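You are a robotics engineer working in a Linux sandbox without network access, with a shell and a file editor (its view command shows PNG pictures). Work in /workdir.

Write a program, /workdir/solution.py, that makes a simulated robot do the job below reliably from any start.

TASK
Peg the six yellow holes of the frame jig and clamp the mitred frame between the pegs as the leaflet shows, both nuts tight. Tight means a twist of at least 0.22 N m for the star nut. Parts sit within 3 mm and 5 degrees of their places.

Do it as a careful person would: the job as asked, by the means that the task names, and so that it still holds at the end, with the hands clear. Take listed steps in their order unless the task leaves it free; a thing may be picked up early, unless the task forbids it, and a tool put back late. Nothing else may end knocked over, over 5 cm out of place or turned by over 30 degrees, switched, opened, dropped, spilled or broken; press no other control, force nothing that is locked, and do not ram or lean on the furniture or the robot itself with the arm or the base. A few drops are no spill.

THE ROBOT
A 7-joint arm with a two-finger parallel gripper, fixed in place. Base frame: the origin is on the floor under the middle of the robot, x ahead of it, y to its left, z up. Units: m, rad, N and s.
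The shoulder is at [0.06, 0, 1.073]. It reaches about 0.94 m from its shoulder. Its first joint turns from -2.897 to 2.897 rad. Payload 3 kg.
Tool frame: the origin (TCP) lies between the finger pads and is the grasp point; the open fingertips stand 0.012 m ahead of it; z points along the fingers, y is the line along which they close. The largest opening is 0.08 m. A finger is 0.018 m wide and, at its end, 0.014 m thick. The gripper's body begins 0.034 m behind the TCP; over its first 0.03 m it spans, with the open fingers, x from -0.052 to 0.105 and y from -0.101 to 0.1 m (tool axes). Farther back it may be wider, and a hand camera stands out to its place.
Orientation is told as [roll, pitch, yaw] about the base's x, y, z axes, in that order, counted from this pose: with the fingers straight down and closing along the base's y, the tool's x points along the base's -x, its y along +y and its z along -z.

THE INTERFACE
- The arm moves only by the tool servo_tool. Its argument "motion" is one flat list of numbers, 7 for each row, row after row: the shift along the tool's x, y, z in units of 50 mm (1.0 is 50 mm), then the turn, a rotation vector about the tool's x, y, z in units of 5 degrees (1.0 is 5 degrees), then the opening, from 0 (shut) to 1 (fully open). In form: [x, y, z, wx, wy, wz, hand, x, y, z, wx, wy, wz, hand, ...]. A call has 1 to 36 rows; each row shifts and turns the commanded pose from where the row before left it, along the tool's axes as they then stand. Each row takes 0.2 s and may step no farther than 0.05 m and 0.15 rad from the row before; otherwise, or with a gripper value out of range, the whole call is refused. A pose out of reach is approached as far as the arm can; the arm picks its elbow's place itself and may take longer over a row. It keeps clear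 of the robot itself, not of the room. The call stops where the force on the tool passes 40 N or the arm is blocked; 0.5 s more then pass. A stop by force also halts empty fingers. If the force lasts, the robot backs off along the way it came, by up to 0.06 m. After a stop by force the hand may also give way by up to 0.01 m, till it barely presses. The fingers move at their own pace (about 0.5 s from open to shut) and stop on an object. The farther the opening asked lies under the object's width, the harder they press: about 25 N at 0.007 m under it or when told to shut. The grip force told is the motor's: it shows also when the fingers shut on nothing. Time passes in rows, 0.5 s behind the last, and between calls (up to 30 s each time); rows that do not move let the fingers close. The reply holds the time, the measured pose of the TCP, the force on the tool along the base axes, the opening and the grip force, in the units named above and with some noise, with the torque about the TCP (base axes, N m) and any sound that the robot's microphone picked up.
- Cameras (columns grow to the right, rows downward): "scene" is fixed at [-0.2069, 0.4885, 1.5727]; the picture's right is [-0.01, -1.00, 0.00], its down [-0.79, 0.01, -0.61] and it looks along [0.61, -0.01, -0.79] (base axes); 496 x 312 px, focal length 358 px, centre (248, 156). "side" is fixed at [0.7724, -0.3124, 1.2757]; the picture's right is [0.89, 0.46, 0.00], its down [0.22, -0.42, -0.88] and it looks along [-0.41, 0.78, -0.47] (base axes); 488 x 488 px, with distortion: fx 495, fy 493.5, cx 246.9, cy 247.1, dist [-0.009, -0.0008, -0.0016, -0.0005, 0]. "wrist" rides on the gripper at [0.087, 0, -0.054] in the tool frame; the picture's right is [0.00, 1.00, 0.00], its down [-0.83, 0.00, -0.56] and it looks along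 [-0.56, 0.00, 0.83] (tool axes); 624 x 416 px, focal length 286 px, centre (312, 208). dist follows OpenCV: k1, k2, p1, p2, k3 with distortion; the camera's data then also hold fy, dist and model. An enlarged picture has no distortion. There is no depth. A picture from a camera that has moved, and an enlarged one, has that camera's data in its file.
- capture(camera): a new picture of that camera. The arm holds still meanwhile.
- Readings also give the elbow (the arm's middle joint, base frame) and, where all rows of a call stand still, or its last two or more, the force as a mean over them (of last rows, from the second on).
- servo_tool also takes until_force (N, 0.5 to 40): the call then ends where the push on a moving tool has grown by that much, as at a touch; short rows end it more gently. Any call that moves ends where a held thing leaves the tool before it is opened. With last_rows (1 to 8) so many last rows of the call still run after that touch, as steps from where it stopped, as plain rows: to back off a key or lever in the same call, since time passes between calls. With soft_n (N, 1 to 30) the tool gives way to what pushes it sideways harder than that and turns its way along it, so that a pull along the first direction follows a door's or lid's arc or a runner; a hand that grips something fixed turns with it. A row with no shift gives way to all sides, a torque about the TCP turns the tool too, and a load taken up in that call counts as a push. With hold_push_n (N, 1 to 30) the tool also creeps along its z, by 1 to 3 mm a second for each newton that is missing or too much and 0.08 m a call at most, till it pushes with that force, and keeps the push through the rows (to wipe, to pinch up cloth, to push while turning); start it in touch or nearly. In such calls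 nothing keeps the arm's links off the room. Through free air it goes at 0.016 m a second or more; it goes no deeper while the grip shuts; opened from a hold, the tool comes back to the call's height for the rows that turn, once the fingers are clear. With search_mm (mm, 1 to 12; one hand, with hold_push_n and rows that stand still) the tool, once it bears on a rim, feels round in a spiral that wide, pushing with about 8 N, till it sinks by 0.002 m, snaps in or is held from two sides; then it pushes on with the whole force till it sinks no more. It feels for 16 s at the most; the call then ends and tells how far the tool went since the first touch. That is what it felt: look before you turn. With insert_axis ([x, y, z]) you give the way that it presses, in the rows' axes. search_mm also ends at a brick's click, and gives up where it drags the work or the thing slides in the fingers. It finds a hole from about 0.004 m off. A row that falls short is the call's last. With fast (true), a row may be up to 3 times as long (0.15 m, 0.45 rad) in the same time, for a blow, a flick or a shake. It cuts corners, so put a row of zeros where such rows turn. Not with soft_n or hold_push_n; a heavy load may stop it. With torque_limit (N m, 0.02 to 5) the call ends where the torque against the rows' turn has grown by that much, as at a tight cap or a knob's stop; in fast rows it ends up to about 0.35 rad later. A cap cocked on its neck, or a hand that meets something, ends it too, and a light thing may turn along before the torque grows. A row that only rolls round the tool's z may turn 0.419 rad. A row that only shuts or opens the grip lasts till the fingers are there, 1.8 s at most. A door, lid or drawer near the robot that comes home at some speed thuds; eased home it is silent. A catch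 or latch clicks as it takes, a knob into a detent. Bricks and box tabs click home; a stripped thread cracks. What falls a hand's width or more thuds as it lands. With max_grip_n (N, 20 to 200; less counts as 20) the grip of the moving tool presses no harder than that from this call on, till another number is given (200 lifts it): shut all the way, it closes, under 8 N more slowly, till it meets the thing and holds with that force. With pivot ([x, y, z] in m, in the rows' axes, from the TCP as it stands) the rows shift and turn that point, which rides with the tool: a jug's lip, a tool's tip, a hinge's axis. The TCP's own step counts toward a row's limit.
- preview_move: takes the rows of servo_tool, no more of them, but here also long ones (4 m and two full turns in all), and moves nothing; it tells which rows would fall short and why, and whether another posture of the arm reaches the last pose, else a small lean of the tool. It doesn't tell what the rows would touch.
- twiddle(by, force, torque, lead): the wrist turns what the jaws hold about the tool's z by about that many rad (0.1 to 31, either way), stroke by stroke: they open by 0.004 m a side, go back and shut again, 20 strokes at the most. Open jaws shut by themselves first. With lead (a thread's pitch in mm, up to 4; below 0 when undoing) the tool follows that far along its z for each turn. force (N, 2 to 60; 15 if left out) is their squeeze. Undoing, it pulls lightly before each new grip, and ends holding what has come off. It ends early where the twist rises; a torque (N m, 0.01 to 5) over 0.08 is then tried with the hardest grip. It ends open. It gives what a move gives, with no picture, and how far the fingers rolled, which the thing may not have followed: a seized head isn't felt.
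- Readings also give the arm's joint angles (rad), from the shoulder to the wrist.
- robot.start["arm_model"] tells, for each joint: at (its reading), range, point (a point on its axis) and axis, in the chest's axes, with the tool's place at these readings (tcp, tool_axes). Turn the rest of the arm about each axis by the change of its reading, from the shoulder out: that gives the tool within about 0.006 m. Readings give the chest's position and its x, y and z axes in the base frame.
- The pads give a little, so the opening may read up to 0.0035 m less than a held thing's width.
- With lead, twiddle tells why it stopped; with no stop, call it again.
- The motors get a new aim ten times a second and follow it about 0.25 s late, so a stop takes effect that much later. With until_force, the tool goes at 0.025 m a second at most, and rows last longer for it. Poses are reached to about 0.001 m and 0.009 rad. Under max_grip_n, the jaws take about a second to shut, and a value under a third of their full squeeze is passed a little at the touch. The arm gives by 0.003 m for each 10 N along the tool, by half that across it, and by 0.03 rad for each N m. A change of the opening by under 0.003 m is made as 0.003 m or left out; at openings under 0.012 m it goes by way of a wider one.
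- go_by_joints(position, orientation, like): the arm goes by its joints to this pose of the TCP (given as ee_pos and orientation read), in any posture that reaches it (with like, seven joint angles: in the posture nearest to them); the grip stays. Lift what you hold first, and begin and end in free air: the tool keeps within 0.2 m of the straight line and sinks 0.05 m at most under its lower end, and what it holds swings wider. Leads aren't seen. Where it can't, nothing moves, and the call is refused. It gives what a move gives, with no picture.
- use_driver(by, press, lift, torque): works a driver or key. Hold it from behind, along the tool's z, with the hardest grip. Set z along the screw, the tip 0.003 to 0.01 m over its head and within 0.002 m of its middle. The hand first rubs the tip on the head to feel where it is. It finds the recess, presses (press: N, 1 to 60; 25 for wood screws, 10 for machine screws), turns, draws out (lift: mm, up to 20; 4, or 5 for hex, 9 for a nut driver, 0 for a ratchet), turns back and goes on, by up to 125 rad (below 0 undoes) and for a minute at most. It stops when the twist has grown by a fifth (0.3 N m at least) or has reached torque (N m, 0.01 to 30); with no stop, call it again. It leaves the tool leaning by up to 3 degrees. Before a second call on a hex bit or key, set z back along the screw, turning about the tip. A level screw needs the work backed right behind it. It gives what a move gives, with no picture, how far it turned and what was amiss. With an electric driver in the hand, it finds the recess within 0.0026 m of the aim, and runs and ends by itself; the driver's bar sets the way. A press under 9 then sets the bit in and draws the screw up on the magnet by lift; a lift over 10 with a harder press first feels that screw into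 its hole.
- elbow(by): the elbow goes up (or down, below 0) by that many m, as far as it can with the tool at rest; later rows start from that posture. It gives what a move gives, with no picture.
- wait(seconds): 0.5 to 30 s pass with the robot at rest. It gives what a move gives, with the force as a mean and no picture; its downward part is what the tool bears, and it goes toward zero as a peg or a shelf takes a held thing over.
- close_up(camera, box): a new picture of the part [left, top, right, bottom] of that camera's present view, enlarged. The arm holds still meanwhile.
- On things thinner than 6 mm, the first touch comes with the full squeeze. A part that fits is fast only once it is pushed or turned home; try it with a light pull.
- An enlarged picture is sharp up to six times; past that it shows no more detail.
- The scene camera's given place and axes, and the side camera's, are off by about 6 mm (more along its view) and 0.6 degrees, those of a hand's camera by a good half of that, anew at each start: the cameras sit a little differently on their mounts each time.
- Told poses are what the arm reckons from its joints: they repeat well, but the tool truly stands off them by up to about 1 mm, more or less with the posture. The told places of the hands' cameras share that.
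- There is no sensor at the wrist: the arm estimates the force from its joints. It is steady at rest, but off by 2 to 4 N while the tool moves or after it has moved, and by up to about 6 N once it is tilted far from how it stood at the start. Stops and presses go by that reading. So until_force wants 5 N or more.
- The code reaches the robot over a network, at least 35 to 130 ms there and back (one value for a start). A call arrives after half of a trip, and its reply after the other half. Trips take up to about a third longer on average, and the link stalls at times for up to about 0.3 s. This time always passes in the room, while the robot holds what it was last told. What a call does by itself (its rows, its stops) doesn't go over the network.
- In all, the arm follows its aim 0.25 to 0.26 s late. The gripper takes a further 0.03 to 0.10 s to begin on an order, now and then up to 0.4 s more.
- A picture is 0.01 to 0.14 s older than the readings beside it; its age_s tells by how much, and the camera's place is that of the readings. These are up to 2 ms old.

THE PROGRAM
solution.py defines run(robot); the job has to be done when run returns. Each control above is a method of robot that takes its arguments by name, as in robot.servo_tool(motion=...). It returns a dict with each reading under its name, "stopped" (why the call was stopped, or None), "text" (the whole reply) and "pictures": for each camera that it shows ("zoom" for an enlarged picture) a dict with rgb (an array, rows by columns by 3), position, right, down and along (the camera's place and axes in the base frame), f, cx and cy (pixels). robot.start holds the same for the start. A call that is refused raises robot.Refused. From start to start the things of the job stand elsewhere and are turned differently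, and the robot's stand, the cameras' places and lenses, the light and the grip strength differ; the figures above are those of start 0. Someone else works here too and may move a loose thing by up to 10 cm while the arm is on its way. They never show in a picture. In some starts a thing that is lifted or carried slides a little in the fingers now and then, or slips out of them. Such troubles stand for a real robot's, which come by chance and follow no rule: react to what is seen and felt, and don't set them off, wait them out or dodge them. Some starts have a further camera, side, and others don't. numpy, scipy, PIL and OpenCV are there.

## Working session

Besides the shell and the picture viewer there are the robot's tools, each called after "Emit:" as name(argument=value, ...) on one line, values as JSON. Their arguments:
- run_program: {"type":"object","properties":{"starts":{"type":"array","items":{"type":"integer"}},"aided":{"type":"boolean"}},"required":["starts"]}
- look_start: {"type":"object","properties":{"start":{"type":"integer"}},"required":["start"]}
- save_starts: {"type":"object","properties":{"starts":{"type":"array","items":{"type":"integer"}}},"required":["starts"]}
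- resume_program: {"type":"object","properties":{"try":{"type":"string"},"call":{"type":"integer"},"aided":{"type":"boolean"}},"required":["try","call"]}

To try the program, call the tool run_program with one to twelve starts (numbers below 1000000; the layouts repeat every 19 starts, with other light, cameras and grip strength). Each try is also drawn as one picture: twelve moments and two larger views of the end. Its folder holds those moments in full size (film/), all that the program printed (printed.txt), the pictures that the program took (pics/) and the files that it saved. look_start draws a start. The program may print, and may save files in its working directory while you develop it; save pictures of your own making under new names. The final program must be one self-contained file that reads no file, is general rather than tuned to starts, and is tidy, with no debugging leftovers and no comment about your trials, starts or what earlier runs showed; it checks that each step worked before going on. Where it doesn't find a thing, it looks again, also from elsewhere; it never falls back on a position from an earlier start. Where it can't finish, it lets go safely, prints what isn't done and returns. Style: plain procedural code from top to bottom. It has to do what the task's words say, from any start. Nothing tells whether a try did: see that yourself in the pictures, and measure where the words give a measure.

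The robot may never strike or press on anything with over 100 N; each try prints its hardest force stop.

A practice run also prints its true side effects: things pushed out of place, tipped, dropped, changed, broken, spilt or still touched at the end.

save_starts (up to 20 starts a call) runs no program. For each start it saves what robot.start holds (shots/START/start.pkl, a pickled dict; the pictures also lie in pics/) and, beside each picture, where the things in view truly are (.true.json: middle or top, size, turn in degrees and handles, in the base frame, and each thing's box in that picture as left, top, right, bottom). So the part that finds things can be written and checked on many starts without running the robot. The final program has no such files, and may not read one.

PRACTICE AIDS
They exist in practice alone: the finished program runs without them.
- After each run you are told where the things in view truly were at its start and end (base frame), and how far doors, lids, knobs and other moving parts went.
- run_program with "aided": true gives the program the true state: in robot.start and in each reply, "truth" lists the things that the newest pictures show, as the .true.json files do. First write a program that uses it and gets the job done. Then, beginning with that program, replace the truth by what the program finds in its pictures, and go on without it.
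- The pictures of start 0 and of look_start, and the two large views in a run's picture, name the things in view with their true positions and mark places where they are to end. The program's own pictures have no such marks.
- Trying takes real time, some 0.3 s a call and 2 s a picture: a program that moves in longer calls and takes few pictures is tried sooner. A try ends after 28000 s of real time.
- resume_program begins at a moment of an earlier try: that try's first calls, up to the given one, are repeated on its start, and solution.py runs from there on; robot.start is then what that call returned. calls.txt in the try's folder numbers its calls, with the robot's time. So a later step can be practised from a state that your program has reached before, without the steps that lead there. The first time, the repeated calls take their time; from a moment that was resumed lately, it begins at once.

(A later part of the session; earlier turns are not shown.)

Emit:
run_program(starts=[1050,1051,1052,1053,1054,1055,1056,1057,1058,1059])

```text
start 1050: the program ran to its end; ended at 797 s after 309 calls; force stops 0; side effects: none; picture: runs/065_start1050/film.png
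truly, at the start (base frame, m): locating peg middle [0.297, 0.488, 0.772], turned -45.0 degrees; locating peg middle [0.331, 0.522, 0.772], turned -45.0 degrees; locating peg middle [0.365, 0.556, 0.772], turned -45.0 degrees; locating peg middle [0.399, 0.59, 0.772], turned -45.0 degrees; locating peg middle [0.433, 0.624, 0.772], turned -45.0 degrees; locating peg middle [0.467, 0.658, 0.772], turned -45.0 degrees; long mitred tube middle [0.46, 0.742, 0.75], turned 45.0 degrees; long mitred tube middle [0.392, 0.749, 0.75], turned 56.0 degrees; short mitred tube middle [0.263, 0.53, 0.75], turned 49.0 degrees; short mitred tube middle [0.226, 0.582, 0.75], turned 34.0 degrees; clamp bridge middle [0.504, 0.253, 0.748], turned 50.0 degrees; clamp bridge middle [0.79, 0.399, 0.748], turned -52.0 degrees; star nut middle [0.672, 0.318, 0.751], turned -42.0 degrees; star nut middle [0.764, 0.264, 0.751], turned 29.0 degrees
truly, at the end (base frame, m): locating peg middle [0.445, 0.431, 0.788], turned -44.0 degrees; locating peg middle [0.481, 0.538, 0.788], turned -45.0 degrees; locating peg middle [0.552, 0.538, 0.788], turned -45.0 degrees; locating peg middle [0.516, 0.36, 0.788], turned -45.0 degrees; locating peg middle [0.587, 0.36, 0.788], turned -43.0 degrees; locating peg middle [0.622, 0.467, 0.788], turned -45.0 degrees; long mitred tube middle [0.497, 0.412, 0.79], turned -45.0 degrees; long mitred tube middle [0.571, 0.486, 0.79], turned 135.0 degrees; short mitred tube middle [0.479, 0.504, 0.79], turned -135.0 degrees; short mitred tube middle [0.588, 0.394, 0.79], turned 45.0 degrees; clamp bridge middle [0.505, 0.478, 0.808], turned 135.0 degrees; clamp bridge middle [0.562, 0.42, 0.808], turned -45.0 degrees; star nut middle [0.562, 0.421, 0.827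], turned -92.0 degrees; star nut middle [0.506, 0.477, 0.827], turned 23.0 degrees; leaflet middle [0.813, 0.638, 0.873], turned -45.0 degrees; pointed upright middle [0.73, 0.15, 0.752], turned -45.0 degrees
truly, parts that move: left fixture clamp lever turns from 0 (shut) to 98 (open) degrees: 98 at the start, 98 to 98 on the way, 98 at the end; left fixture clamp plunger slides from -1 (shut) to 14 (open) mm: 12.1 at the start, 12.1 to 12.1 on the way, 12.1 at the end
Trying again: the peg slipped out of the fingers.
Trying again: the long tube slipped out of the fingers.
Trying again: the long tube would not go into its place.
Trying again: the long tube slipped out of the fingers.
The frame is clamped in the jig and both nuts are tight.

start 1051: the program ran to its end; ended at 806 s after 312 calls; force stops 0; side effects: none; picture: runs/065_start1051/film.png
truly, at the start (base frame, m): locating peg middle [0.191, 0.453, 0.772], turned -45.0 degrees; locating peg middle [0.225, 0.486, 0.772], turned -45.0 degrees; locating peg middle [0.259, 0.52, 0.772], turned -45.0 degrees; locating peg middle [0.293, 0.554, 0.772], turned -45.0 degrees; locating peg middle [0.327, 0.588, 0.772], turned -45.0 degrees; locating peg middle [0.361, 0.622, 0.772], turned -45.0 degrees; long mitred tube middle [0.304, 0.651, 0.75], turned 43.0 degrees; long mitred tube middle [0.277, 0.708, 0.75], turned 42.0 degrees; short mitred tube middle [0.28, 0.333, 0.75], turned -39.0 degrees; short mitred tube middle [0.127, 0.562, 0.75], turned 59.0 degrees; clamp bridge middle [0.734, 0.281, 0.748], turned -123.0 degrees; clamp bridge middle [0.382, 0.242, 0.748], turned 79.0 degrees; star nut middle [0.586, 0.286, 0.751], turned -36.0 degrees; star nut middle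 [0.632, 0.213, 0.751], turned -32.0 degrees; grill rod middle [0.088, 0.619, 0.76], turned 45.0 degrees; grill rod middle [0.06, 0.647, 0.76], turned 45.0 degrees
truly, at the end (base frame, m): locating peg middle [0.446, 0.502, 0.788], turned -44.0 degrees; locating peg middle [0.375, 0.502, 0.788], turned -45.0 degrees; locating peg middle [0.41, 0.325, 0.788], turned -45.0 degrees; locating peg middle [0.481, 0.325, 0.788], turned -43.0 degrees; locating peg middle [0.339, 0.396, 0.788], turned -46.0 degrees; locating peg middle [0.516, 0.432, 0.788], turned -45.0 degrees; long mitred tube middle [0.391, 0.376, 0.79], turned -45.0 degrees; long mitred tube middle [0.464, 0.451, 0.79], turned 135.0 degrees; short mitred tube middle [0.372, 0.468, 0.79], turned -135.0 degrees; short mitred tube middle [0.482, 0.359, 0.79], turned 46.0 degrees; clamp bridge middle [0.456, 0.386, 0.808], turned -45.0 degrees; clamp bridge middle [0.399, 0.443, 0.808], turned -45.0 degrees; star nut middle [0.4, 0.442, 0.827], turned -29.0 degrees; star nut middle [0.456, 0.385, 0.827], turned -36.0 degrees; leaflet middle [0.67, 0.553, 0.873], turned -46.0 degrees
truly, parts that move: left fixture clamp lever turns from 0 (shut) to 98 (open) degrees: 98 at the start, 98 to 98 on the way, 98 at the end; left fixture clamp plunger slides from -1 (shut) to 14 (open) mm: 12.1 at the start, 12.1 to 12.1 on the way, 12.1 at the end
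Trying again: the peg slipped out of the fingers.
Trying again: the nut slipped out of the fingers.
The frame is clamped in the jig and both nuts are tight.

start 1052: the program ran to its end; ended at 739 s after 262 calls; force stops 0; side effects: none; picture: runs/065_start1052/film.png
truly, at the start (base frame, m): locating peg middle [0.226, 0.417, 0.772], turned -45.0 degrees; locating peg middle [0.26, 0.451, 0.772], turned -45.0 degrees; locating peg middle [0.294, 0.485, 0.772], turned -45.0 degrees; locating peg middle [0.328, 0.519, 0.772], turned -45.0 degrees; locating peg middle [0.362, 0.553, 0.772], turned -45.0 degrees; locating peg middle [0.396, 0.587, 0.772], turned -45.0 degrees; long mitred tube middle [0.415, 0.695, 0.75], turned 121.0 degrees; long mitred tube middle [0.54, 0.529, 0.75], turned -81.0 degrees; short mitred tube middle [0.189, 0.474, 0.75], turned 54.0 degrees; short mitred tube middle [0.295, 0.305, 0.75], turned -51.0 degrees; clamp bridge middle [0.557, 0.17, 0.748], turned 12.0 degrees; clamp bridge middle [0.407, 0.203, 0.748], turned -8.0 degrees; star nut middle [0.682, 0.312, 0.751], turned -73.0 degrees; star nut middle [0.734, 0.254, 0.751], turned -59.0 degrees; pointed upright middle [0.659, 0.08, 0.752], turned -45.0 degrees
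truly, at the end (base frame, m): locating peg middle [0.516, 0.29, 0.788], turned -44.0 degrees; locating peg middle [0.445, 0.29, 0.788], turned -45.0 degrees; locating peg middle [0.552, 0.396, 0.788], turned -45.0 degrees; locating peg middle [0.41, 0.467, 0.788], turned -45.0 degrees; locating peg middle [0.481, 0.467, 0.788], turned -43.0 degrees; locating peg middle [0.375, 0.36, 0.788], turned -45.0 degrees; long mitred tube middle [0.5, 0.415, 0.79], turned 135.0 degrees; long mitred tube middle [0.426, 0.341, 0.79], turned -45.0 degrees; short mitred tube middle [0.517, 0.324, 0.79], turned 45.0 degrees; short mitred tube middle [0.408, 0.433, 0.79], turned -135.0 degrees; clamp bridge middle [0.435, 0.406, 0.808], turned -45.0 degrees; clamp bridge middle [0.491, 0.349, 0.808], turned -45.0 degrees; star nut middle [0.491, 0.35, 0.827], turned -92.0 degrees; star nut middle [0.435, 0.407, 0.827], turned -87.0 degrees; leaflet middle [0.728, 0.618, 0.873], turned -43.0 degrees
truly, parts that move: left fixture clamp lever turns from 0 (shut) to 98 (open) degrees: 98 at the start, 98 to 98 on the way, 98 at the end; left fixture clamp plunger slides from -1 (shut) to 14 (open) mm: 12.1 at the start, 12.1 to 12.1 on the way, 12.1 at the end
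The frame is clamped in the jig and both nuts are tight.

start 1053: the program ran to its end; ended at 673 s after 248 calls; force stops 0; side effects: none; picture: runs/065_start1053/film.png
truly, at the start (base frame, m): locating peg middle [0.226, 0.417, 0.772], turned -45.0 degrees; locating peg middle [0.26, 0.451, 0.772], turned -45.0 degrees; locating peg middle [0.294, 0.485, 0.772], turned -45.0 degrees; locating peg middle [0.328, 0.519, 0.772], turned -45.0 degrees; locating peg middle [0.362, 0.553, 0.772], turned -45.0 degrees; locating peg middle [0.396, 0.587, 0.772], turned -45.0 degrees; long mitred tube middle [0.317, 0.603, 0.75], turned 49.0 degrees; long mitred tube middle [0.282, 0.655, 0.75], turned 32.0 degrees; short mitred tube middle [0.172, 0.477, 0.75], turned 51.0 degrees; short mitred tube middle [0.157, 0.542, 0.75], turned -135.0 degrees; clamp bridge middle [0.584, 0.086, 0.748], turned -60.0 degrees; clamp bridge middle [0.548, 0.189, 0.748], turned 5.0 degrees; star nut middle [0.639, 0.267, 0.751], turned -23.0 degrees; star nut middle [0.73, 0.227, 0.751], turned -46.0 degrees; grill rod middle [0.124, 0.583, 0.76], turned 45.0 degrees; grill rod middle [0.095, 0.612, 0.76], turned 45.0 degrees
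truly, at the end (base frame, m): locating peg middle [0.375, 0.36, 0.788], turned -44.0 degrees; locating peg middle [0.446, 0.29, 0.788], turned -45.0 degrees; locating peg middle [0.41, 0.467, 0.788], turned -42.0 degrees; locating peg middle [0.481, 0.467, 0.788], turned -45.0 degrees; locating peg middle [0.516, 0.29, 0.788], turned -45.0 degrees; locating peg middle [0.552, 0.396, 0.788], turned -45.0 degrees; long mitred tube middle [0.5, 0.415, 0.79], turned 135.0 degrees; long mitred tube middle [0.426, 0.342, 0.79], turned -45.0 degrees; short mitred tube middle [0.518, 0.323, 0.79], turned 45.0 degrees; short mitred tube middle [0.408, 0.433, 0.79], turned -135.0 degrees; clamp bridge middle [0.492, 0.35, 0.808], turned -45.0 degrees; clamp bridge middle [0.435, 0.407, 0.808], turned -45.0 degrees; star nut middle [0.491, 0.35, 0.827], turned -85.0 degrees; star nut middle [0.435, 0.407, 0.827], turned -88.0 degrees; leaflet middle [0.606, 0.641, 0.873], turned -51.0 degrees; pointed upright middle [0.659, 0.08, 0.752], turned -45.0 degrees
truly, parts that move: left fixture clamp lever turns from 0 (shut) to 98 (open) degrees: 98 at the start, 98 to 98 on the way, 98 at the end; left fixture clamp plunger slides from -1 (shut) to 14 (open) mm: 12.1 at the start, 12.1 to 12.1 on the way, 12.1 at the end
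The frame is clamped in the jig and both nuts are tight.

start 1054: the program ran to its end; ended at 775 s after 309 calls; force stops 0; side effects: none; picture: runs/065_start1054/film.png
truly, at the start (base frame, m): locating peg middle [0.455, 0.235, 0.772], turned -90.0 degrees; locating peg middle [0.503, 0.235, 0.772], turned -90.0 degrees; locating peg middle [0.551, 0.235, 0.772], turned -90.0 degrees; locating peg middle [0.599, 0.235, 0.772], turned -90.0 degrees; locating peg middle [0.647, 0.235, 0.772], turned -90.0 degrees; locating peg middle [0.695, 0.235, 0.772], turned -90.0 degrees; long mitred tube middle [0.715, 0.295, 0.75], turned -168.0 degrees; long mitred tube middle [0.647, 0.369, 0.75], turned 2.0 degrees; short mitred tube middle [0.487, 0.307, 0.75], turned -13.0 degrees; short mitred tube middle [0.456, 0.106, 0.75], turned -115.0 degrees; clamp bridge middle [0.433, -0.055, 0.748], turned -20.0 degrees; clamp bridge middle [0.546, -0.183, 0.748], turned -168.0 degrees; star nut middle [0.69, -0.116, 0.751], turned 112.0 degrees; star nut middle [0.66, -0.191, 0.751], turned -111.0 degrees; grill rod middle [0.5, 0.425, 0.76], turned 0.0 degrees; grill rod middle [0.5, 0.465, 0.76], turned 0.0 degrees
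truly, at the end (base frame, m): locating peg middle [0.67, 0.09, 0.788], turned -90.0 degrees; locating peg middle [0.52, 0.09, 0.788], turned -93.0 degrees; locating peg middle [0.62, 0.14, 0.788], turned -90.0 degrees; locating peg middle [0.67, -0.01, 0.788], turned -89.0 degrees; locating peg middle [0.52, -0.01, 0.788], turned -78.0 degrees; locating peg middle [0.57, -0.06, 0.788], turned -90.0 degrees; long mitred tube middle [0.543, 0.039, 0.79], turned -91.0 degrees; long mitred tube middle [0.648, 0.04, 0.79], turned 90.0 degrees; short mitred tube middle [0.595, -0.036, 0.79], turned 0.0 degrees; short mitred tube middle [0.595, 0.118, 0.79], turned -180.0 degrees; clamp bridge middle [0.595, 0.001, 0.808], turned -90.0 degrees; clamp bridge middle [0.594, 0.08, 0.808], turned -90.0 degrees; star nut middle [0.595, 0.0, 0.827], turned 103.0 degrees; star nut middle [0.595, 0.08, 0.827], turned -134.0 degrees; leaflet middle [0.893, -0.057, 0.873], turned -103.0 degrees; pointed upright middle [0.523, -0.31, 0.752], turned -90.0 degrees
truly, parts that move: left fixture clamp lever turns from 0 (shut) to 98 (open) degrees: 98 at the start, 98 to 98 on the way, 98 at the end; left fixture clamp plunger slides from -1 (shut) to 14 (open) mm: 12.1 at the start, 12.1 to 12.1 on the way, 12.1 at the end
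Trying again: the peg slipped out of the fingers.
Trying again: the nut slipped out of the fingers.
The frame is clamped in the jig and both nuts are tight.

start 1055: the program ran to its end; ended at 954 s after 369 calls; force stops 0; side effects: none; picture: runs/065_start1055/film.png
truly, at the start (base frame, m): locating peg middle [0.156, 0.559, 0.772], turned -45.0 degrees; locating peg middle [0.19, 0.593, 0.772], turned -45.0 degrees; locating peg middle [0.223, 0.626, 0.772], turned -45.0 degrees; locating peg middle [0.257, 0.66, 0.772], turned -45.0 degrees; locating peg middle [0.291, 0.694, 0.772], turned -45.0 degrees; locating peg middle [0.325, 0.728, 0.772], turned -45.0 degrees; long mitred tube middle [0.328, 0.825, 0.75], turned 49.0 degrees; long mitred tube middle [0.201, 0.805, 0.75], turned 54.0 degrees; short mitred tube middle [0.147, 0.641, 0.75], turned 51.0 degrees; short mitred tube middle [0.068, 0.664, 0.75], turned 29.0 degrees; clamp bridge middle [0.517, 0.302, 0.748], turned 20.0 degrees; clamp bridge middle [0.582, 0.494, 0.748], turned -140.0 degrees; star nut middle [0.562, 0.429, 0.751], turned -82.0 degrees; star nut middle [0.571, 0.348, 0.751], turned -40.0 degrees
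truly, at the end (base frame, m): locating peg middle [0.304, 0.502, 0.788], turned -34.0 degrees; locating peg middle [0.374, 0.431, 0.788], turned -57.0 degrees; locating peg middle [0.445, 0.431, 0.788], turned -45.0 degrees; locating peg middle [0.41, 0.608, 0.788], turned -45.0 degrees; locating peg middle [0.339, 0.608, 0.788], turned -42.0 degrees; locating peg middle [0.481, 0.538, 0.788], turned -45.0 degrees; long mitred tube middle [0.356, 0.482, 0.79], turned -45.0 degrees; long mitred tube middle [0.43, 0.556, 0.79], turned 135.0 degrees; short mitred tube middle [0.447, 0.465, 0.79], turned 45.0 degrees; short mitred tube middle [0.338, 0.575, 0.79], turned -135.0 degrees; clamp bridge middle [0.364, 0.548, 0.808], turned -45.0 degrees; clamp bridge middle [0.421, 0.492, 0.808], turned -45.0 degrees; star nut middle [0.421, 0.491, 0.827], turned -152.0 degrees; star nut middle [0.364, 0.548, 0.827], turned -78.0 degrees; leaflet middle [0.62, 0.714, 0.873], turned -60.0 degrees; pointed upright middle [0.589, 0.221, 0.752], turned -45.0 degrees
truly, parts that move: left fixture clamp lever turns from 0 (shut) to 98 (open) degrees: 98 at the start, 98 to 98 on the way, 98 at the end; left fixture clamp plunger slides from -1 (shut) to 14 (open) mm: 12.1 at the start, 12.1 to 12.1 on the way, 12.1 at the end
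Trying again: the long tube is not where it was.
Trying again: the long tube is not where it was.
Trying again: the long tube is not in its place.
The frame is clamped in the jig and both nuts are tight.

start 1056: the program ran to its end; ended at 787 s after 313 calls; force stops 0; side effects: none; picture: runs/065_start1056/film.png
truly, at the start (base frame, m): locating peg middle [0.226, 0.488, 0.772], turned -45.0 degrees; locating peg middle [0.26, 0.522, 0.772], turned -45.0 degrees; locating peg middle [0.294, 0.556, 0.772], turned -45.0 degrees; locating peg middle [0.328, 0.59, 0.772], turned -45.0 degrees; locating peg middle [0.362, 0.624, 0.772], turned -45.0 degrees; locating peg middle [0.396, 0.658, 0.772], turned -45.0 degrees; long mitred tube middle [0.552, 0.577, 0.75], turned -52.0 degrees; long mitred tube middle [0.345, 0.749, 0.75], turned 69.0 degrees; short mitred tube middle [0.269, 0.384, 0.75], turned 152.0 degrees; short mitred tube middle [0.144, 0.56, 0.75], turned 178.0 degrees; clamp bridge middle [0.744, 0.363, 0.748], turned -179.0 degrees; clamp bridge middle [0.418, 0.295, 0.748], turned -128.0 degrees; star nut middle [0.672, 0.454, 0.751], turned -37.0 degrees; star nut middle [0.606, 0.345, 0.751], turned -29.0 degrees; pointed upright middle [0.659, 0.15, 0.752], turned -45.0 degrees; left fixture clamp lever middle [0.747, 0.024, 0.892], turned to 98.0 degrees (shut 0.0, open 98.0)
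truly, at the end (base frame, m): locating peg middle [0.375, 0.431, 0.788], turned -45.0 degrees; locating peg middle [0.41, 0.538, 0.788], turned -45.0 degrees; locating peg middle [0.481, 0.538, 0.788], turned -45.0 degrees; locating peg middle [0.445, 0.361, 0.788], turned -45.0 degrees; locating peg middle [0.552, 0.467, 0.788], turned -46.0 degrees; locating peg middle [0.516, 0.36, 0.788], turned -44.0 degrees; long mitred tube middle [0.426, 0.412, 0.79], turned -45.0 degrees; long mitred tube middle [0.5, 0.487, 0.79], turned 135.0 degrees; short mitred tube middle [0.518, 0.394, 0.79], turned 45.0 degrees; short mitred tube middle [0.409, 0.504, 0.79], turned -135.0 degrees; clamp bridge middle [0.434, 0.478, 0.808], turned 135.0 degrees; clamp bridge middle [0.492, 0.42, 0.808], turned -45.0 degrees; star nut middle [0.491, 0.421, 0.827], turned -96.0 degrees; star nut middle [0.435, 0.477, 0.827], turned -88.0 degrees; leaflet middle [0.657, 0.751, 0.873], turned -42.0 degrees; pointed upright middle [0.659, 0.15, 0.752], turned -45.0 degrees
truly, parts that move: left fixture clamp lever turns from 0 (shut) to 98 (open) degrees: 98 at the start, 98 to 98 on the way, 98 at the end; left fixture clamp plunger slides from -1 (shut) to 14 (open) mm: 12.1 at the start, 12.1 to 12.1 on the way, 12.1 at the end
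Trying again: the fingers did not close on the nut.
The frame is clamped in the jig and both nuts are tight.

start 1057: the program ran to its end; ended at 718 s after 253 calls; force stops 0; side effects: none; picture: runs/065_start1057/film.png
truly, at the start (base frame, m): locating peg middle [0.191, 0.523, 0.772], turned -45.0 degrees; locating peg middle [0.225, 0.557, 0.772], turned -45.0 degrees; locating peg middle [0.259, 0.591, 0.772], turned -45.0 degrees; locating peg middle [0.293, 0.625, 0.772], turned -45.0 degrees; locating peg middle [0.327, 0.659, 0.772], turned -45.0 degrees; locating peg middle [0.361, 0.693, 0.772], turned -45.0 degrees; long mitred tube middle [0.273, 0.775, 0.75], turned -103.0 degrees; long mitred tube middle [0.428, 0.704, 0.75], turned -52.0 degrees; short mitred tube middle [0.136, 0.616, 0.75], turned 46.0 degrees; short mitred tube middle [0.095, 0.645, 0.75], turned 43.0 degrees; clamp bridge middle [0.563, 0.287, 0.748], turned 37.0 degrees; clamp bridge middle [0.349, 0.297, 0.748], turned -154.0 degrees; star nut middle [0.625, 0.445, 0.751], turned -50.0 degrees; star nut middle [0.629, 0.348, 0.751], turned 152.0 degrees; grill rod middle [0.088, 0.689, 0.76], turned 45.0 degrees; grill rod middle [0.06, 0.718, 0.76], turned 45.0 degrees
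truly, at the end (base frame, m): locating peg middle [0.339, 0.467, 0.788], turned -45.0 degrees; locating peg middle [0.41, 0.396, 0.788], turned -44.0 degrees; locating peg middle [0.375, 0.573, 0.788], turned -43.0 degrees; locating peg middle [0.481, 0.396, 0.788], turned -44.0 degrees; locating peg middle [0.516, 0.502, 0.788], turned -45.0 degrees; locating peg middle [0.446, 0.573, 0.788], turned -44.0 degrees; long mitred tube middle [0.464, 0.522, 0.79], turned 135.0 degrees; long mitred tube middle [0.391, 0.448, 0.79], turned -45.0 degrees; short mitred tube middle [0.482, 0.431, 0.79], turned 45.0 degrees; short mitred tube middle [0.373, 0.539, 0.79], turned -135.0 degrees; clamp bridge middle [0.399, 0.513, 0.808], turned 135.0 degrees; clamp bridge middle [0.456, 0.456, 0.808], turned 135.0 degrees; star nut middle [0.456, 0.456, 0.827], turned -85.0 degrees; star nut middle [0.4, 0.513, 0.827], turned 95.0 degrees; leaflet middle [0.709, 0.691, 0.873], turned -41.0 degrees
truly, parts that move: left fixture clamp lever turns from 0 (shut) to 98 (open) degrees: 98 at the start, 98 to 98 on the way, 98 at the end; left fixture clamp plunger slides from -1 (shut) to 14 (open) mm: 12.1 at the start, 12.1 to 12.1 on the way, 12.1 at the end
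The frame is clamped in the jig and both nuts are tight.

start 1058: the program ran to its end; ended at 812 s after 327 calls; force stops 0; side effects: none; picture: runs/065_start1058/film.png
truly, at the start (base frame, m): locating peg middle [0.191, 0.453, 0.772], turned -45.0 degrees; locating peg middle [0.225, 0.486, 0.772], turned -45.0 degrees; locating peg middle [0.259, 0.52, 0.772], turned -45.0 degrees; locating peg middle [0.293, 0.554, 0.772], turned -45.0 degrees; locating peg middle [0.327, 0.588, 0.772], turned -45.0 degrees; locating peg middle [0.361, 0.622, 0.772], turned -45.0 degrees; long mitred tube middle [0.344, 0.697, 0.75], turned 42.0 degrees; long mitred tube middle [0.294, 0.748, 0.75], turned 42.0 degrees; short mitred tube middle [0.185, 0.577, 0.75], turned 64.0 degrees; short mitred tube middle [0.095, 0.572, 0.75], turned 42.0 degrees; clamp bridge middle [0.561, 0.205, 0.748], turned -147.0 degrees; clamp bridge middle [0.676, 0.386, 0.748], turned -152.0 degrees; star nut middle [0.598, 0.305, 0.751], turned -72.0 degrees; star nut middle [0.643, 0.231, 0.751], turned -39.0 degrees; left fixture clamp lever middle [0.712, -0.011, 0.892], turned to 98.0 degrees (shut 0.0, open 98.0); pointed upright middle [0.624, 0.115, 0.752], turned -45.0 degrees
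truly, at the end (base frame, m): locating peg middle [0.516, 0.432, 0.788], turned -45.0 degrees; locating peg middle [0.481, 0.325, 0.788], turned -45.0 degrees; locating peg middle [0.375, 0.502, 0.788], turned -45.0 degrees; locating peg middle [0.41, 0.325, 0.788], turned -45.0 degrees; locating peg middle [0.339, 0.396, 0.788], turned -45.0 degrees; locating peg middle [0.446, 0.502, 0.788], turned -45.0 degrees; long mitred tube middle [0.391, 0.376, 0.79], turned -44.0 degrees; long mitred tube middle [0.465, 0.451, 0.79], turned 135.0 degrees; short mitred tube middle [0.482, 0.359, 0.79], turned 46.0 degrees; short mitred tube middle [0.373, 0.468, 0.79], turned -135.0 degrees; clamp bridge middle [0.456, 0.386, 0.808], turned -45.0 degrees; clamp bridge middle [0.399, 0.442, 0.808], turned -45.0 degrees; star nut middle [0.4, 0.442, 0.827], turned -85.0 degrees; star nut middle [0.456, 0.385, 0.827], turned -93.0 degrees; leaflet middle [0.606, 0.744, 0.873], turned -44.0 degrees; pointed upright middle [0.624, 0.115, 0.752], turned -45.0 degrees
truly, parts that move: left fixture clamp lever turns from 0 (shut) to 98 (open) degrees: 98 at the start, 98 to 98 on the way, 98 at the end; left fixture clamp plunger slides from -1 (shut) to 14 (open) mm: 12.1 at the start, 12.1 to 12.1 on the way, 12.1 at the end
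Trying again: the long tube is not where it was.
Trying again: the bridge slipped out of the fingers.
The frame is clamped in the jig and both nuts are tight.

start 1059: the program ran to its end; ended at 799 s after 293 calls; force stops 0; side effects: none; picture: runs/065_start1059/film.png
truly, at the start (base frame, m): locating peg middle [0.405, 0.085, 0.772], turned -90.0 degrees; locating peg middle [0.453, 0.085, 0.772], turned -90.0 degrees; locating peg middle [0.501, 0.085, 0.772], turned -90.0 degrees; locating peg middle [0.549, 0.085, 0.772], turned -90.0 degrees; locating peg middle [0.597, 0.085, 0.772], turned -90.0 degrees; locating peg middle [0.645, 0.085, 0.772], turned -90.0 degrees; long mitred tube middle [0.635, 0.133, 0.75], turned 0.0 degrees; long mitred tube middle [0.597, 0.184, 0.75], turned -4.0 degrees; short mitred tube middle [0.403, -0.003, 0.75], turned -126.0 degrees; short mitred tube middle [0.445, 0.178, 0.75], turned -88.0 degrees; clamp bridge middle [0.455, -0.338, 0.748], turned -10.0 degrees; clamp bridge middle [0.685, -0.288, 0.748], turned 18.0 degrees; star nut middle [0.513, -0.302, 0.751], turned -81.0 degrees; star nut middle [0.603, -0.35, 0.751], turned -112.0 degrees; grill rod middle [0.45, 0.275, 0.76], turned 0.0 degrees; grill rod middle [0.45, 0.315, 0.76], turned 0.0 degrees
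truly, at the end (base frame, m): locating peg middle [0.52, -0.21, 0.788], turned -89.0 degrees; locating peg middle [0.57, -0.01, 0.788], turned -90.0 degrees; locating peg middle [0.47, -0.06, 0.788], turned -90.0 degrees; locating peg middle [0.47, -0.16, 0.788], turned -90.0 degrees; locating peg middle [0.62, -0.16, 0.788], turned -91.0 degrees; locating peg middle [0.62, -0.06, 0.788], turned -90.0 degrees; long mitred tube middle [0.597, -0.11, 0.79], turned 90.0 degrees; long mitred tube middle [0.493, -0.11, 0.79], turned -90.0 degrees; short mitred tube middle [0.545, -0.187, 0.79], turned 0.0 degrees; short mitred tube middle [0.545, -0.032, 0.79], turned -180.0 degrees; clamp bridge middle [0.545, -0.15, 0.808], turned -90.0 degrees; clamp bridge middle [0.544, -0.07, 0.808], turned 90.0 degrees; star nut middle [0.545, -0.07, 0.827], turned -133.0 degrees; star nut middle [0.545, -0.15, 0.827], turned -130.0 degrees; leaflet middle [0.878, -0.028, 0.873], turned -88.0 degrees; pointed upright middle [0.473, -0.46, 0.752], turned -90.0 degrees
truly, parts that move: left fixture clamp lever turns from 0 (shut) to 98 (open) degrees: 98 at the start, 98 to 98 on the way, 98 at the end; left fixture clamp plunger slides from -1 (shut) to 14 (open) mm: 12.1 at the start, 12.1 to 12.1 on the way, 12.1 at the end
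Trying again: the long tube is not where it was.
The frame is clamped in the jig and both nuts are tight.
```

```bash
cd /workdir && ls runs/065_start1050 && cat > /tmp/chk.py <<'EOF'
import numpy as np
E={
1050:"0.445,0.431 0.481,0.538 0.552,0.538 0.516,0.36 0.587,0.36 0.622,0.467|0.497,0.412 0.571,0.486|0.479,0.504 0.588,0.394|0.505,0.478 0.562,0.42|0.562,0.421 0.506,0.477",
1051:"0.446,0.502 0.375,0.502 0.41,0.325 0.481,0.325 0.339,0.396 0.516,0.432|0.391,0.376 0.464,0.451|0.372,0.468 0.482,0.359|0.456,0.386 0.399,0.443|0.4,0.442 0.456,0.385",
1052:"0.516,0.29 0.445,0.29 0.552,0.396 0.41,0.467 0.481,0.467 0.375,0.36|0.5,0.415 0.426,0.341|0.517,0.324 0.408,0.433|0.435,0.406 0.491,0.349|0.491,0.35 0.435,0.407",
1053:"0.375,0.36 0.446,0.29 0.41,0.467 0.481,0.467 0.516,0.29 0.552,0.396|0.5,0.415 0.426,0.342|0.518,0.323 0.408,0.433|0.492,0.35 0.435,0.407|0.491,0.35 0.435,0.407",
1054:"0.67,0.09 0.52,0.09 0.62,0.14 0.67,-0.01 0.52,-0.01 0.57,-0.06|0.543,0.039 0.648,0.04|0.595,-0.036 0.595,0.118|0.595,0.001 0.594,0.08|0.595,0.0 0.595,0.08",
1055:"0.304,0.502 0.374,0.431 0.445,0.431 0.41,0.608 0.339,0.608 0.481,0.538|0.356,0.482 0.43,0.556|0.447,0.465 0.338,0.575|0.364,0.548 0.421,0.492|0.421,0.491 0.364,0.548",
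1056:"0.375,0.431 0.41,0.538 0.481,0.538 0.445,0.361 0.552,0.467 0.516,0.36|0.426,0.412 0.5,0.487|0.518,0.394 0.409,0.504|0.434,0.478 0.492,0.42|0.491,0.421 0.435,0.477",
1057:"0.339,0.467 0.41,0.396 0.375,0.573 0.481,0.396 0.516,0.502 0.446,0.573|0.464,0.522 0.391,0.448|0.482,0.431 0.373,0.539|0.399,0.513 0.456,0.456|0.456,0.456 0.4,0.513",
1058:"0.516,0.432 0.481,0.325 0.375,0.502 0.41,0.325 0.339,0.396 0.446,0.502|0.391,0.376 0.465,0.451|0.482,0.359 0.373,0.468|0.456,0.386 0.399,0.442|0.4,0.442 0.456,0.385",
1059:"0.52,-0.21 0.57,-0.01 0.47,-0.06 0.47,-0.16 0.62,-0.16 0.62,-0.06|0.597,-0.11 0.493,-0.11|0.545,-0.187 0.545,-0.032|0.545,-0.15 0.544,-0.07|0.545,-0.07 0.545,-0.15"}
for s,t in E.items():
    G=[np.array([[float(x) for x in p.split(',')] for p in g.split()]) for g in t.split('|')]
    c=G[0].mean(0); a=np.radians(90 if s in(1054,1059) else 135); u=np.array([np.cos(a),np.sin(a)]); v=np.array([-u[1],u[0]])
    out=[]
    for g,n in zip(G[1:],([0,.0525],[.0775,0],[.04,0],[.04,0])):
        q=np.abs(np.c_[(g-c)@u,(g-c)@v]); out.append(round(1000*np.linalg.norm(q-n,axis=1).max(),1))
    print(s,'worst mm: long, short, bridge, nut',out)
EOF
python3 /tmp/chk.py; python3 - <<'EOF'
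import cv2,numpy as np
ims=[cv2.imread(f'/workdir/runs/065_start{s}/film.png')[600:1000,660:1260] for s in range(1050,1060)]
ims=[cv2.resize(i,(450,300),interpolation=cv2.INTER_AREA) for i in ims]+[np.zeros((300,450,3),np.uint8)]*2
cv2.imwrite('/tmp/ends065.png',np.vstack([np.hstack(ims[k:k+4]) for k in (0,4,8)]))
EOF
grep -n "def tighten\|def screw\|twiddle(" -B3 -A16 solution.py | head -80; cmp solution.py /tmp/solution_065.py && echo same; grep -n -i "open(\|pickle\|imwrite\|truth\|start [0-9]\|debug\|trial" solution.py
```

```text
calls.txt
film
film.png
pics
printed.txt
solution.py
1050 worst mm: long, short, bridge, nut [np.float64(0.3), np.float64(0.7), np.float64(0.9), np.float64(0.5)]
1051 worst mm: long, short, bridge, nut [np.float64(1.0), np.float64(1.1), np.float64(1.2), np.float64(0.5)]
1052 worst mm: long, short, bridge, nut [np.float64(0.5), np.float64(1.1), np.float64(1.1), np.float64(0.5)]
1053 worst mm: long, short, bridge, nut [np.float64(0.8), np.float64(0.5), np.float64(0.4), np.float64(0.6)]
1054 worst mm: long, short, bridge, nut [np.float64(1.1), np.float64(1.5), np.float64(1.0), np.float64(0.0)]
1055 worst mm: long, short, bridge, nut [np.float64(1.1), np.float64(0.8), np.float64(0.8), np.float64(0.7)]
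1056 worst mm: long, short, bridge, nut [np.float64(0.8), np.float64(0.6), np.float64(1.0), np.float64(0.5)]
1057 worst mm: long, short, bridge, nut [np.float64(1.0), np.float64(1.4), np.float64(0.6), np.float64(0.5)]
1058 worst mm: long, short, bridge, nut [np.float64(0.6), np.float64(0.6), np.float64(0.6), np.float64(0.5)]
1059 worst mm: long, short, bridge, nut [np.float64(0.5), np.float64(0.5), np.float64(1.0), np.float64(0.0)]
1944-    return came_down(pose, 0.004)
1945-
1946-
1947:def twiddle(**options):
1948-    """Turn a nut till the wrist has a reason to stop. Gives that reason and how far the fingers rolled."""
1949-    rolled = 0
1950-    for _ in range(6):
1951:        reply = note(arm["robot"].twiddle(**options))
1952-        rolled += abs(reply["fingers rolled"])
1953-        if reply["stopped"] and "force" not in reply["stopped"]:
1954-            break
1955-    arm.update(aim=arm["pose"].copy(), hand=arm["opening"])
1956-    return reply["stopped"] or "", rolled
1957-
1958-
1959:def tighten(part):
1960-    """Run the held nut down its stud till the wrist feels it tight. One that jams early or never grips is taken off again."""
1961:    reason, rolled = twiddle(by=31, lead=THREAD_PITCH_MM, torque=NUT_TWIST)
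1962-    part["tight"] = "torque" in reason and rolled > LEAST_ROLL
1963-    if not part["tight"]:
1964:        twiddle(by=-31, lead=-THREAD_PITCH_MM, torque=2 * NUT_TWIST)
1965-        if arm["opening"] < SHAPES["nut"]["length"] + 0.002:
1966-            arm["hand"] = 0
1967-            rise()
1968-            raise Trouble("the nut did not take the thread")
1969-
1970-
1971-def put_in(part):
1972-    """Carry the held part to its seat, put it in, and look that it is there."""
1973-    kind, maps = part["kind"], height_maps()
1974-    lower = {"long tube": lower_long_tube, "short tube": lower_short_tube}.get(kind, lower_onto)
1975-    _, number, place = best_seat(kind, part["grip"], maps)
1976-    for _ in range(3):
1977-        if pose_cost(world["jig"] @ place @ part["grip"], SHAPES[kind]["width"] + RELEASE_PLAY, maps) == math.inf:
1978-            break
1979-        travel(raised(tool_pose(world["jig"] @ place @ part["grip"]), HOVER))
1980-        before = part["grip"]
same
```

View /tmp/ends065.png

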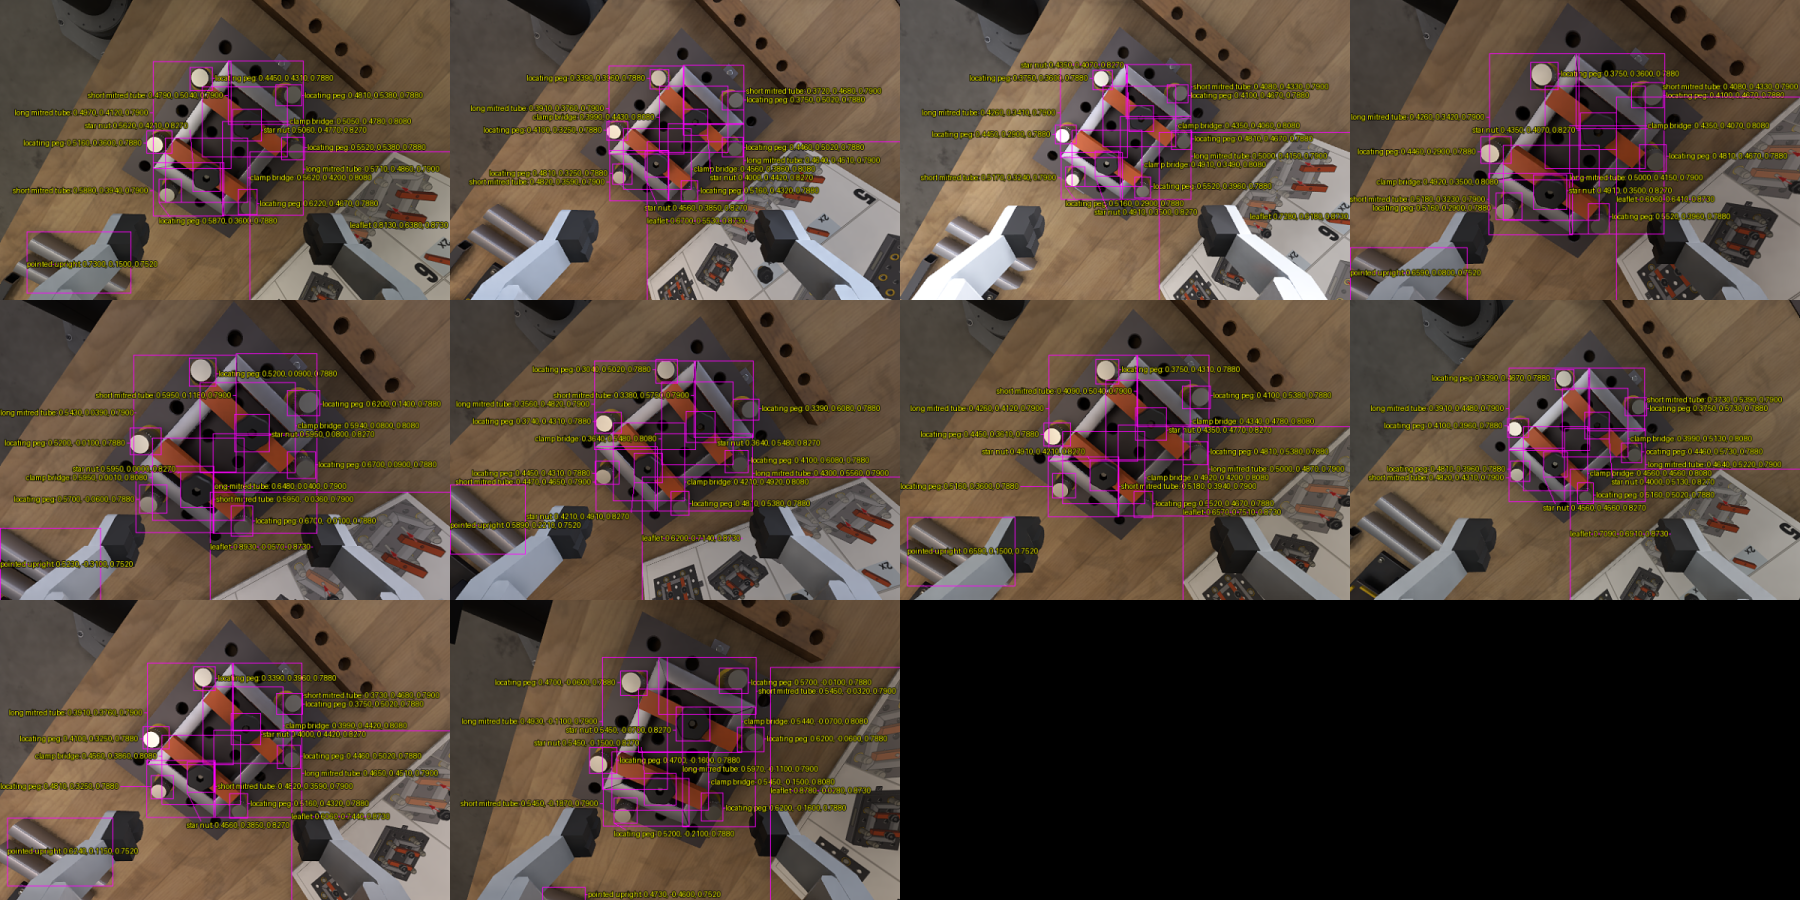

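```bash
cd /workdir && grep -n "^NUT_TWIST" solution.py && cmp solution.py runs/065_start1059/solution.py && echo "final = tested"
```

```text
73:NUT_TWIST = 0.4
final = tested
```

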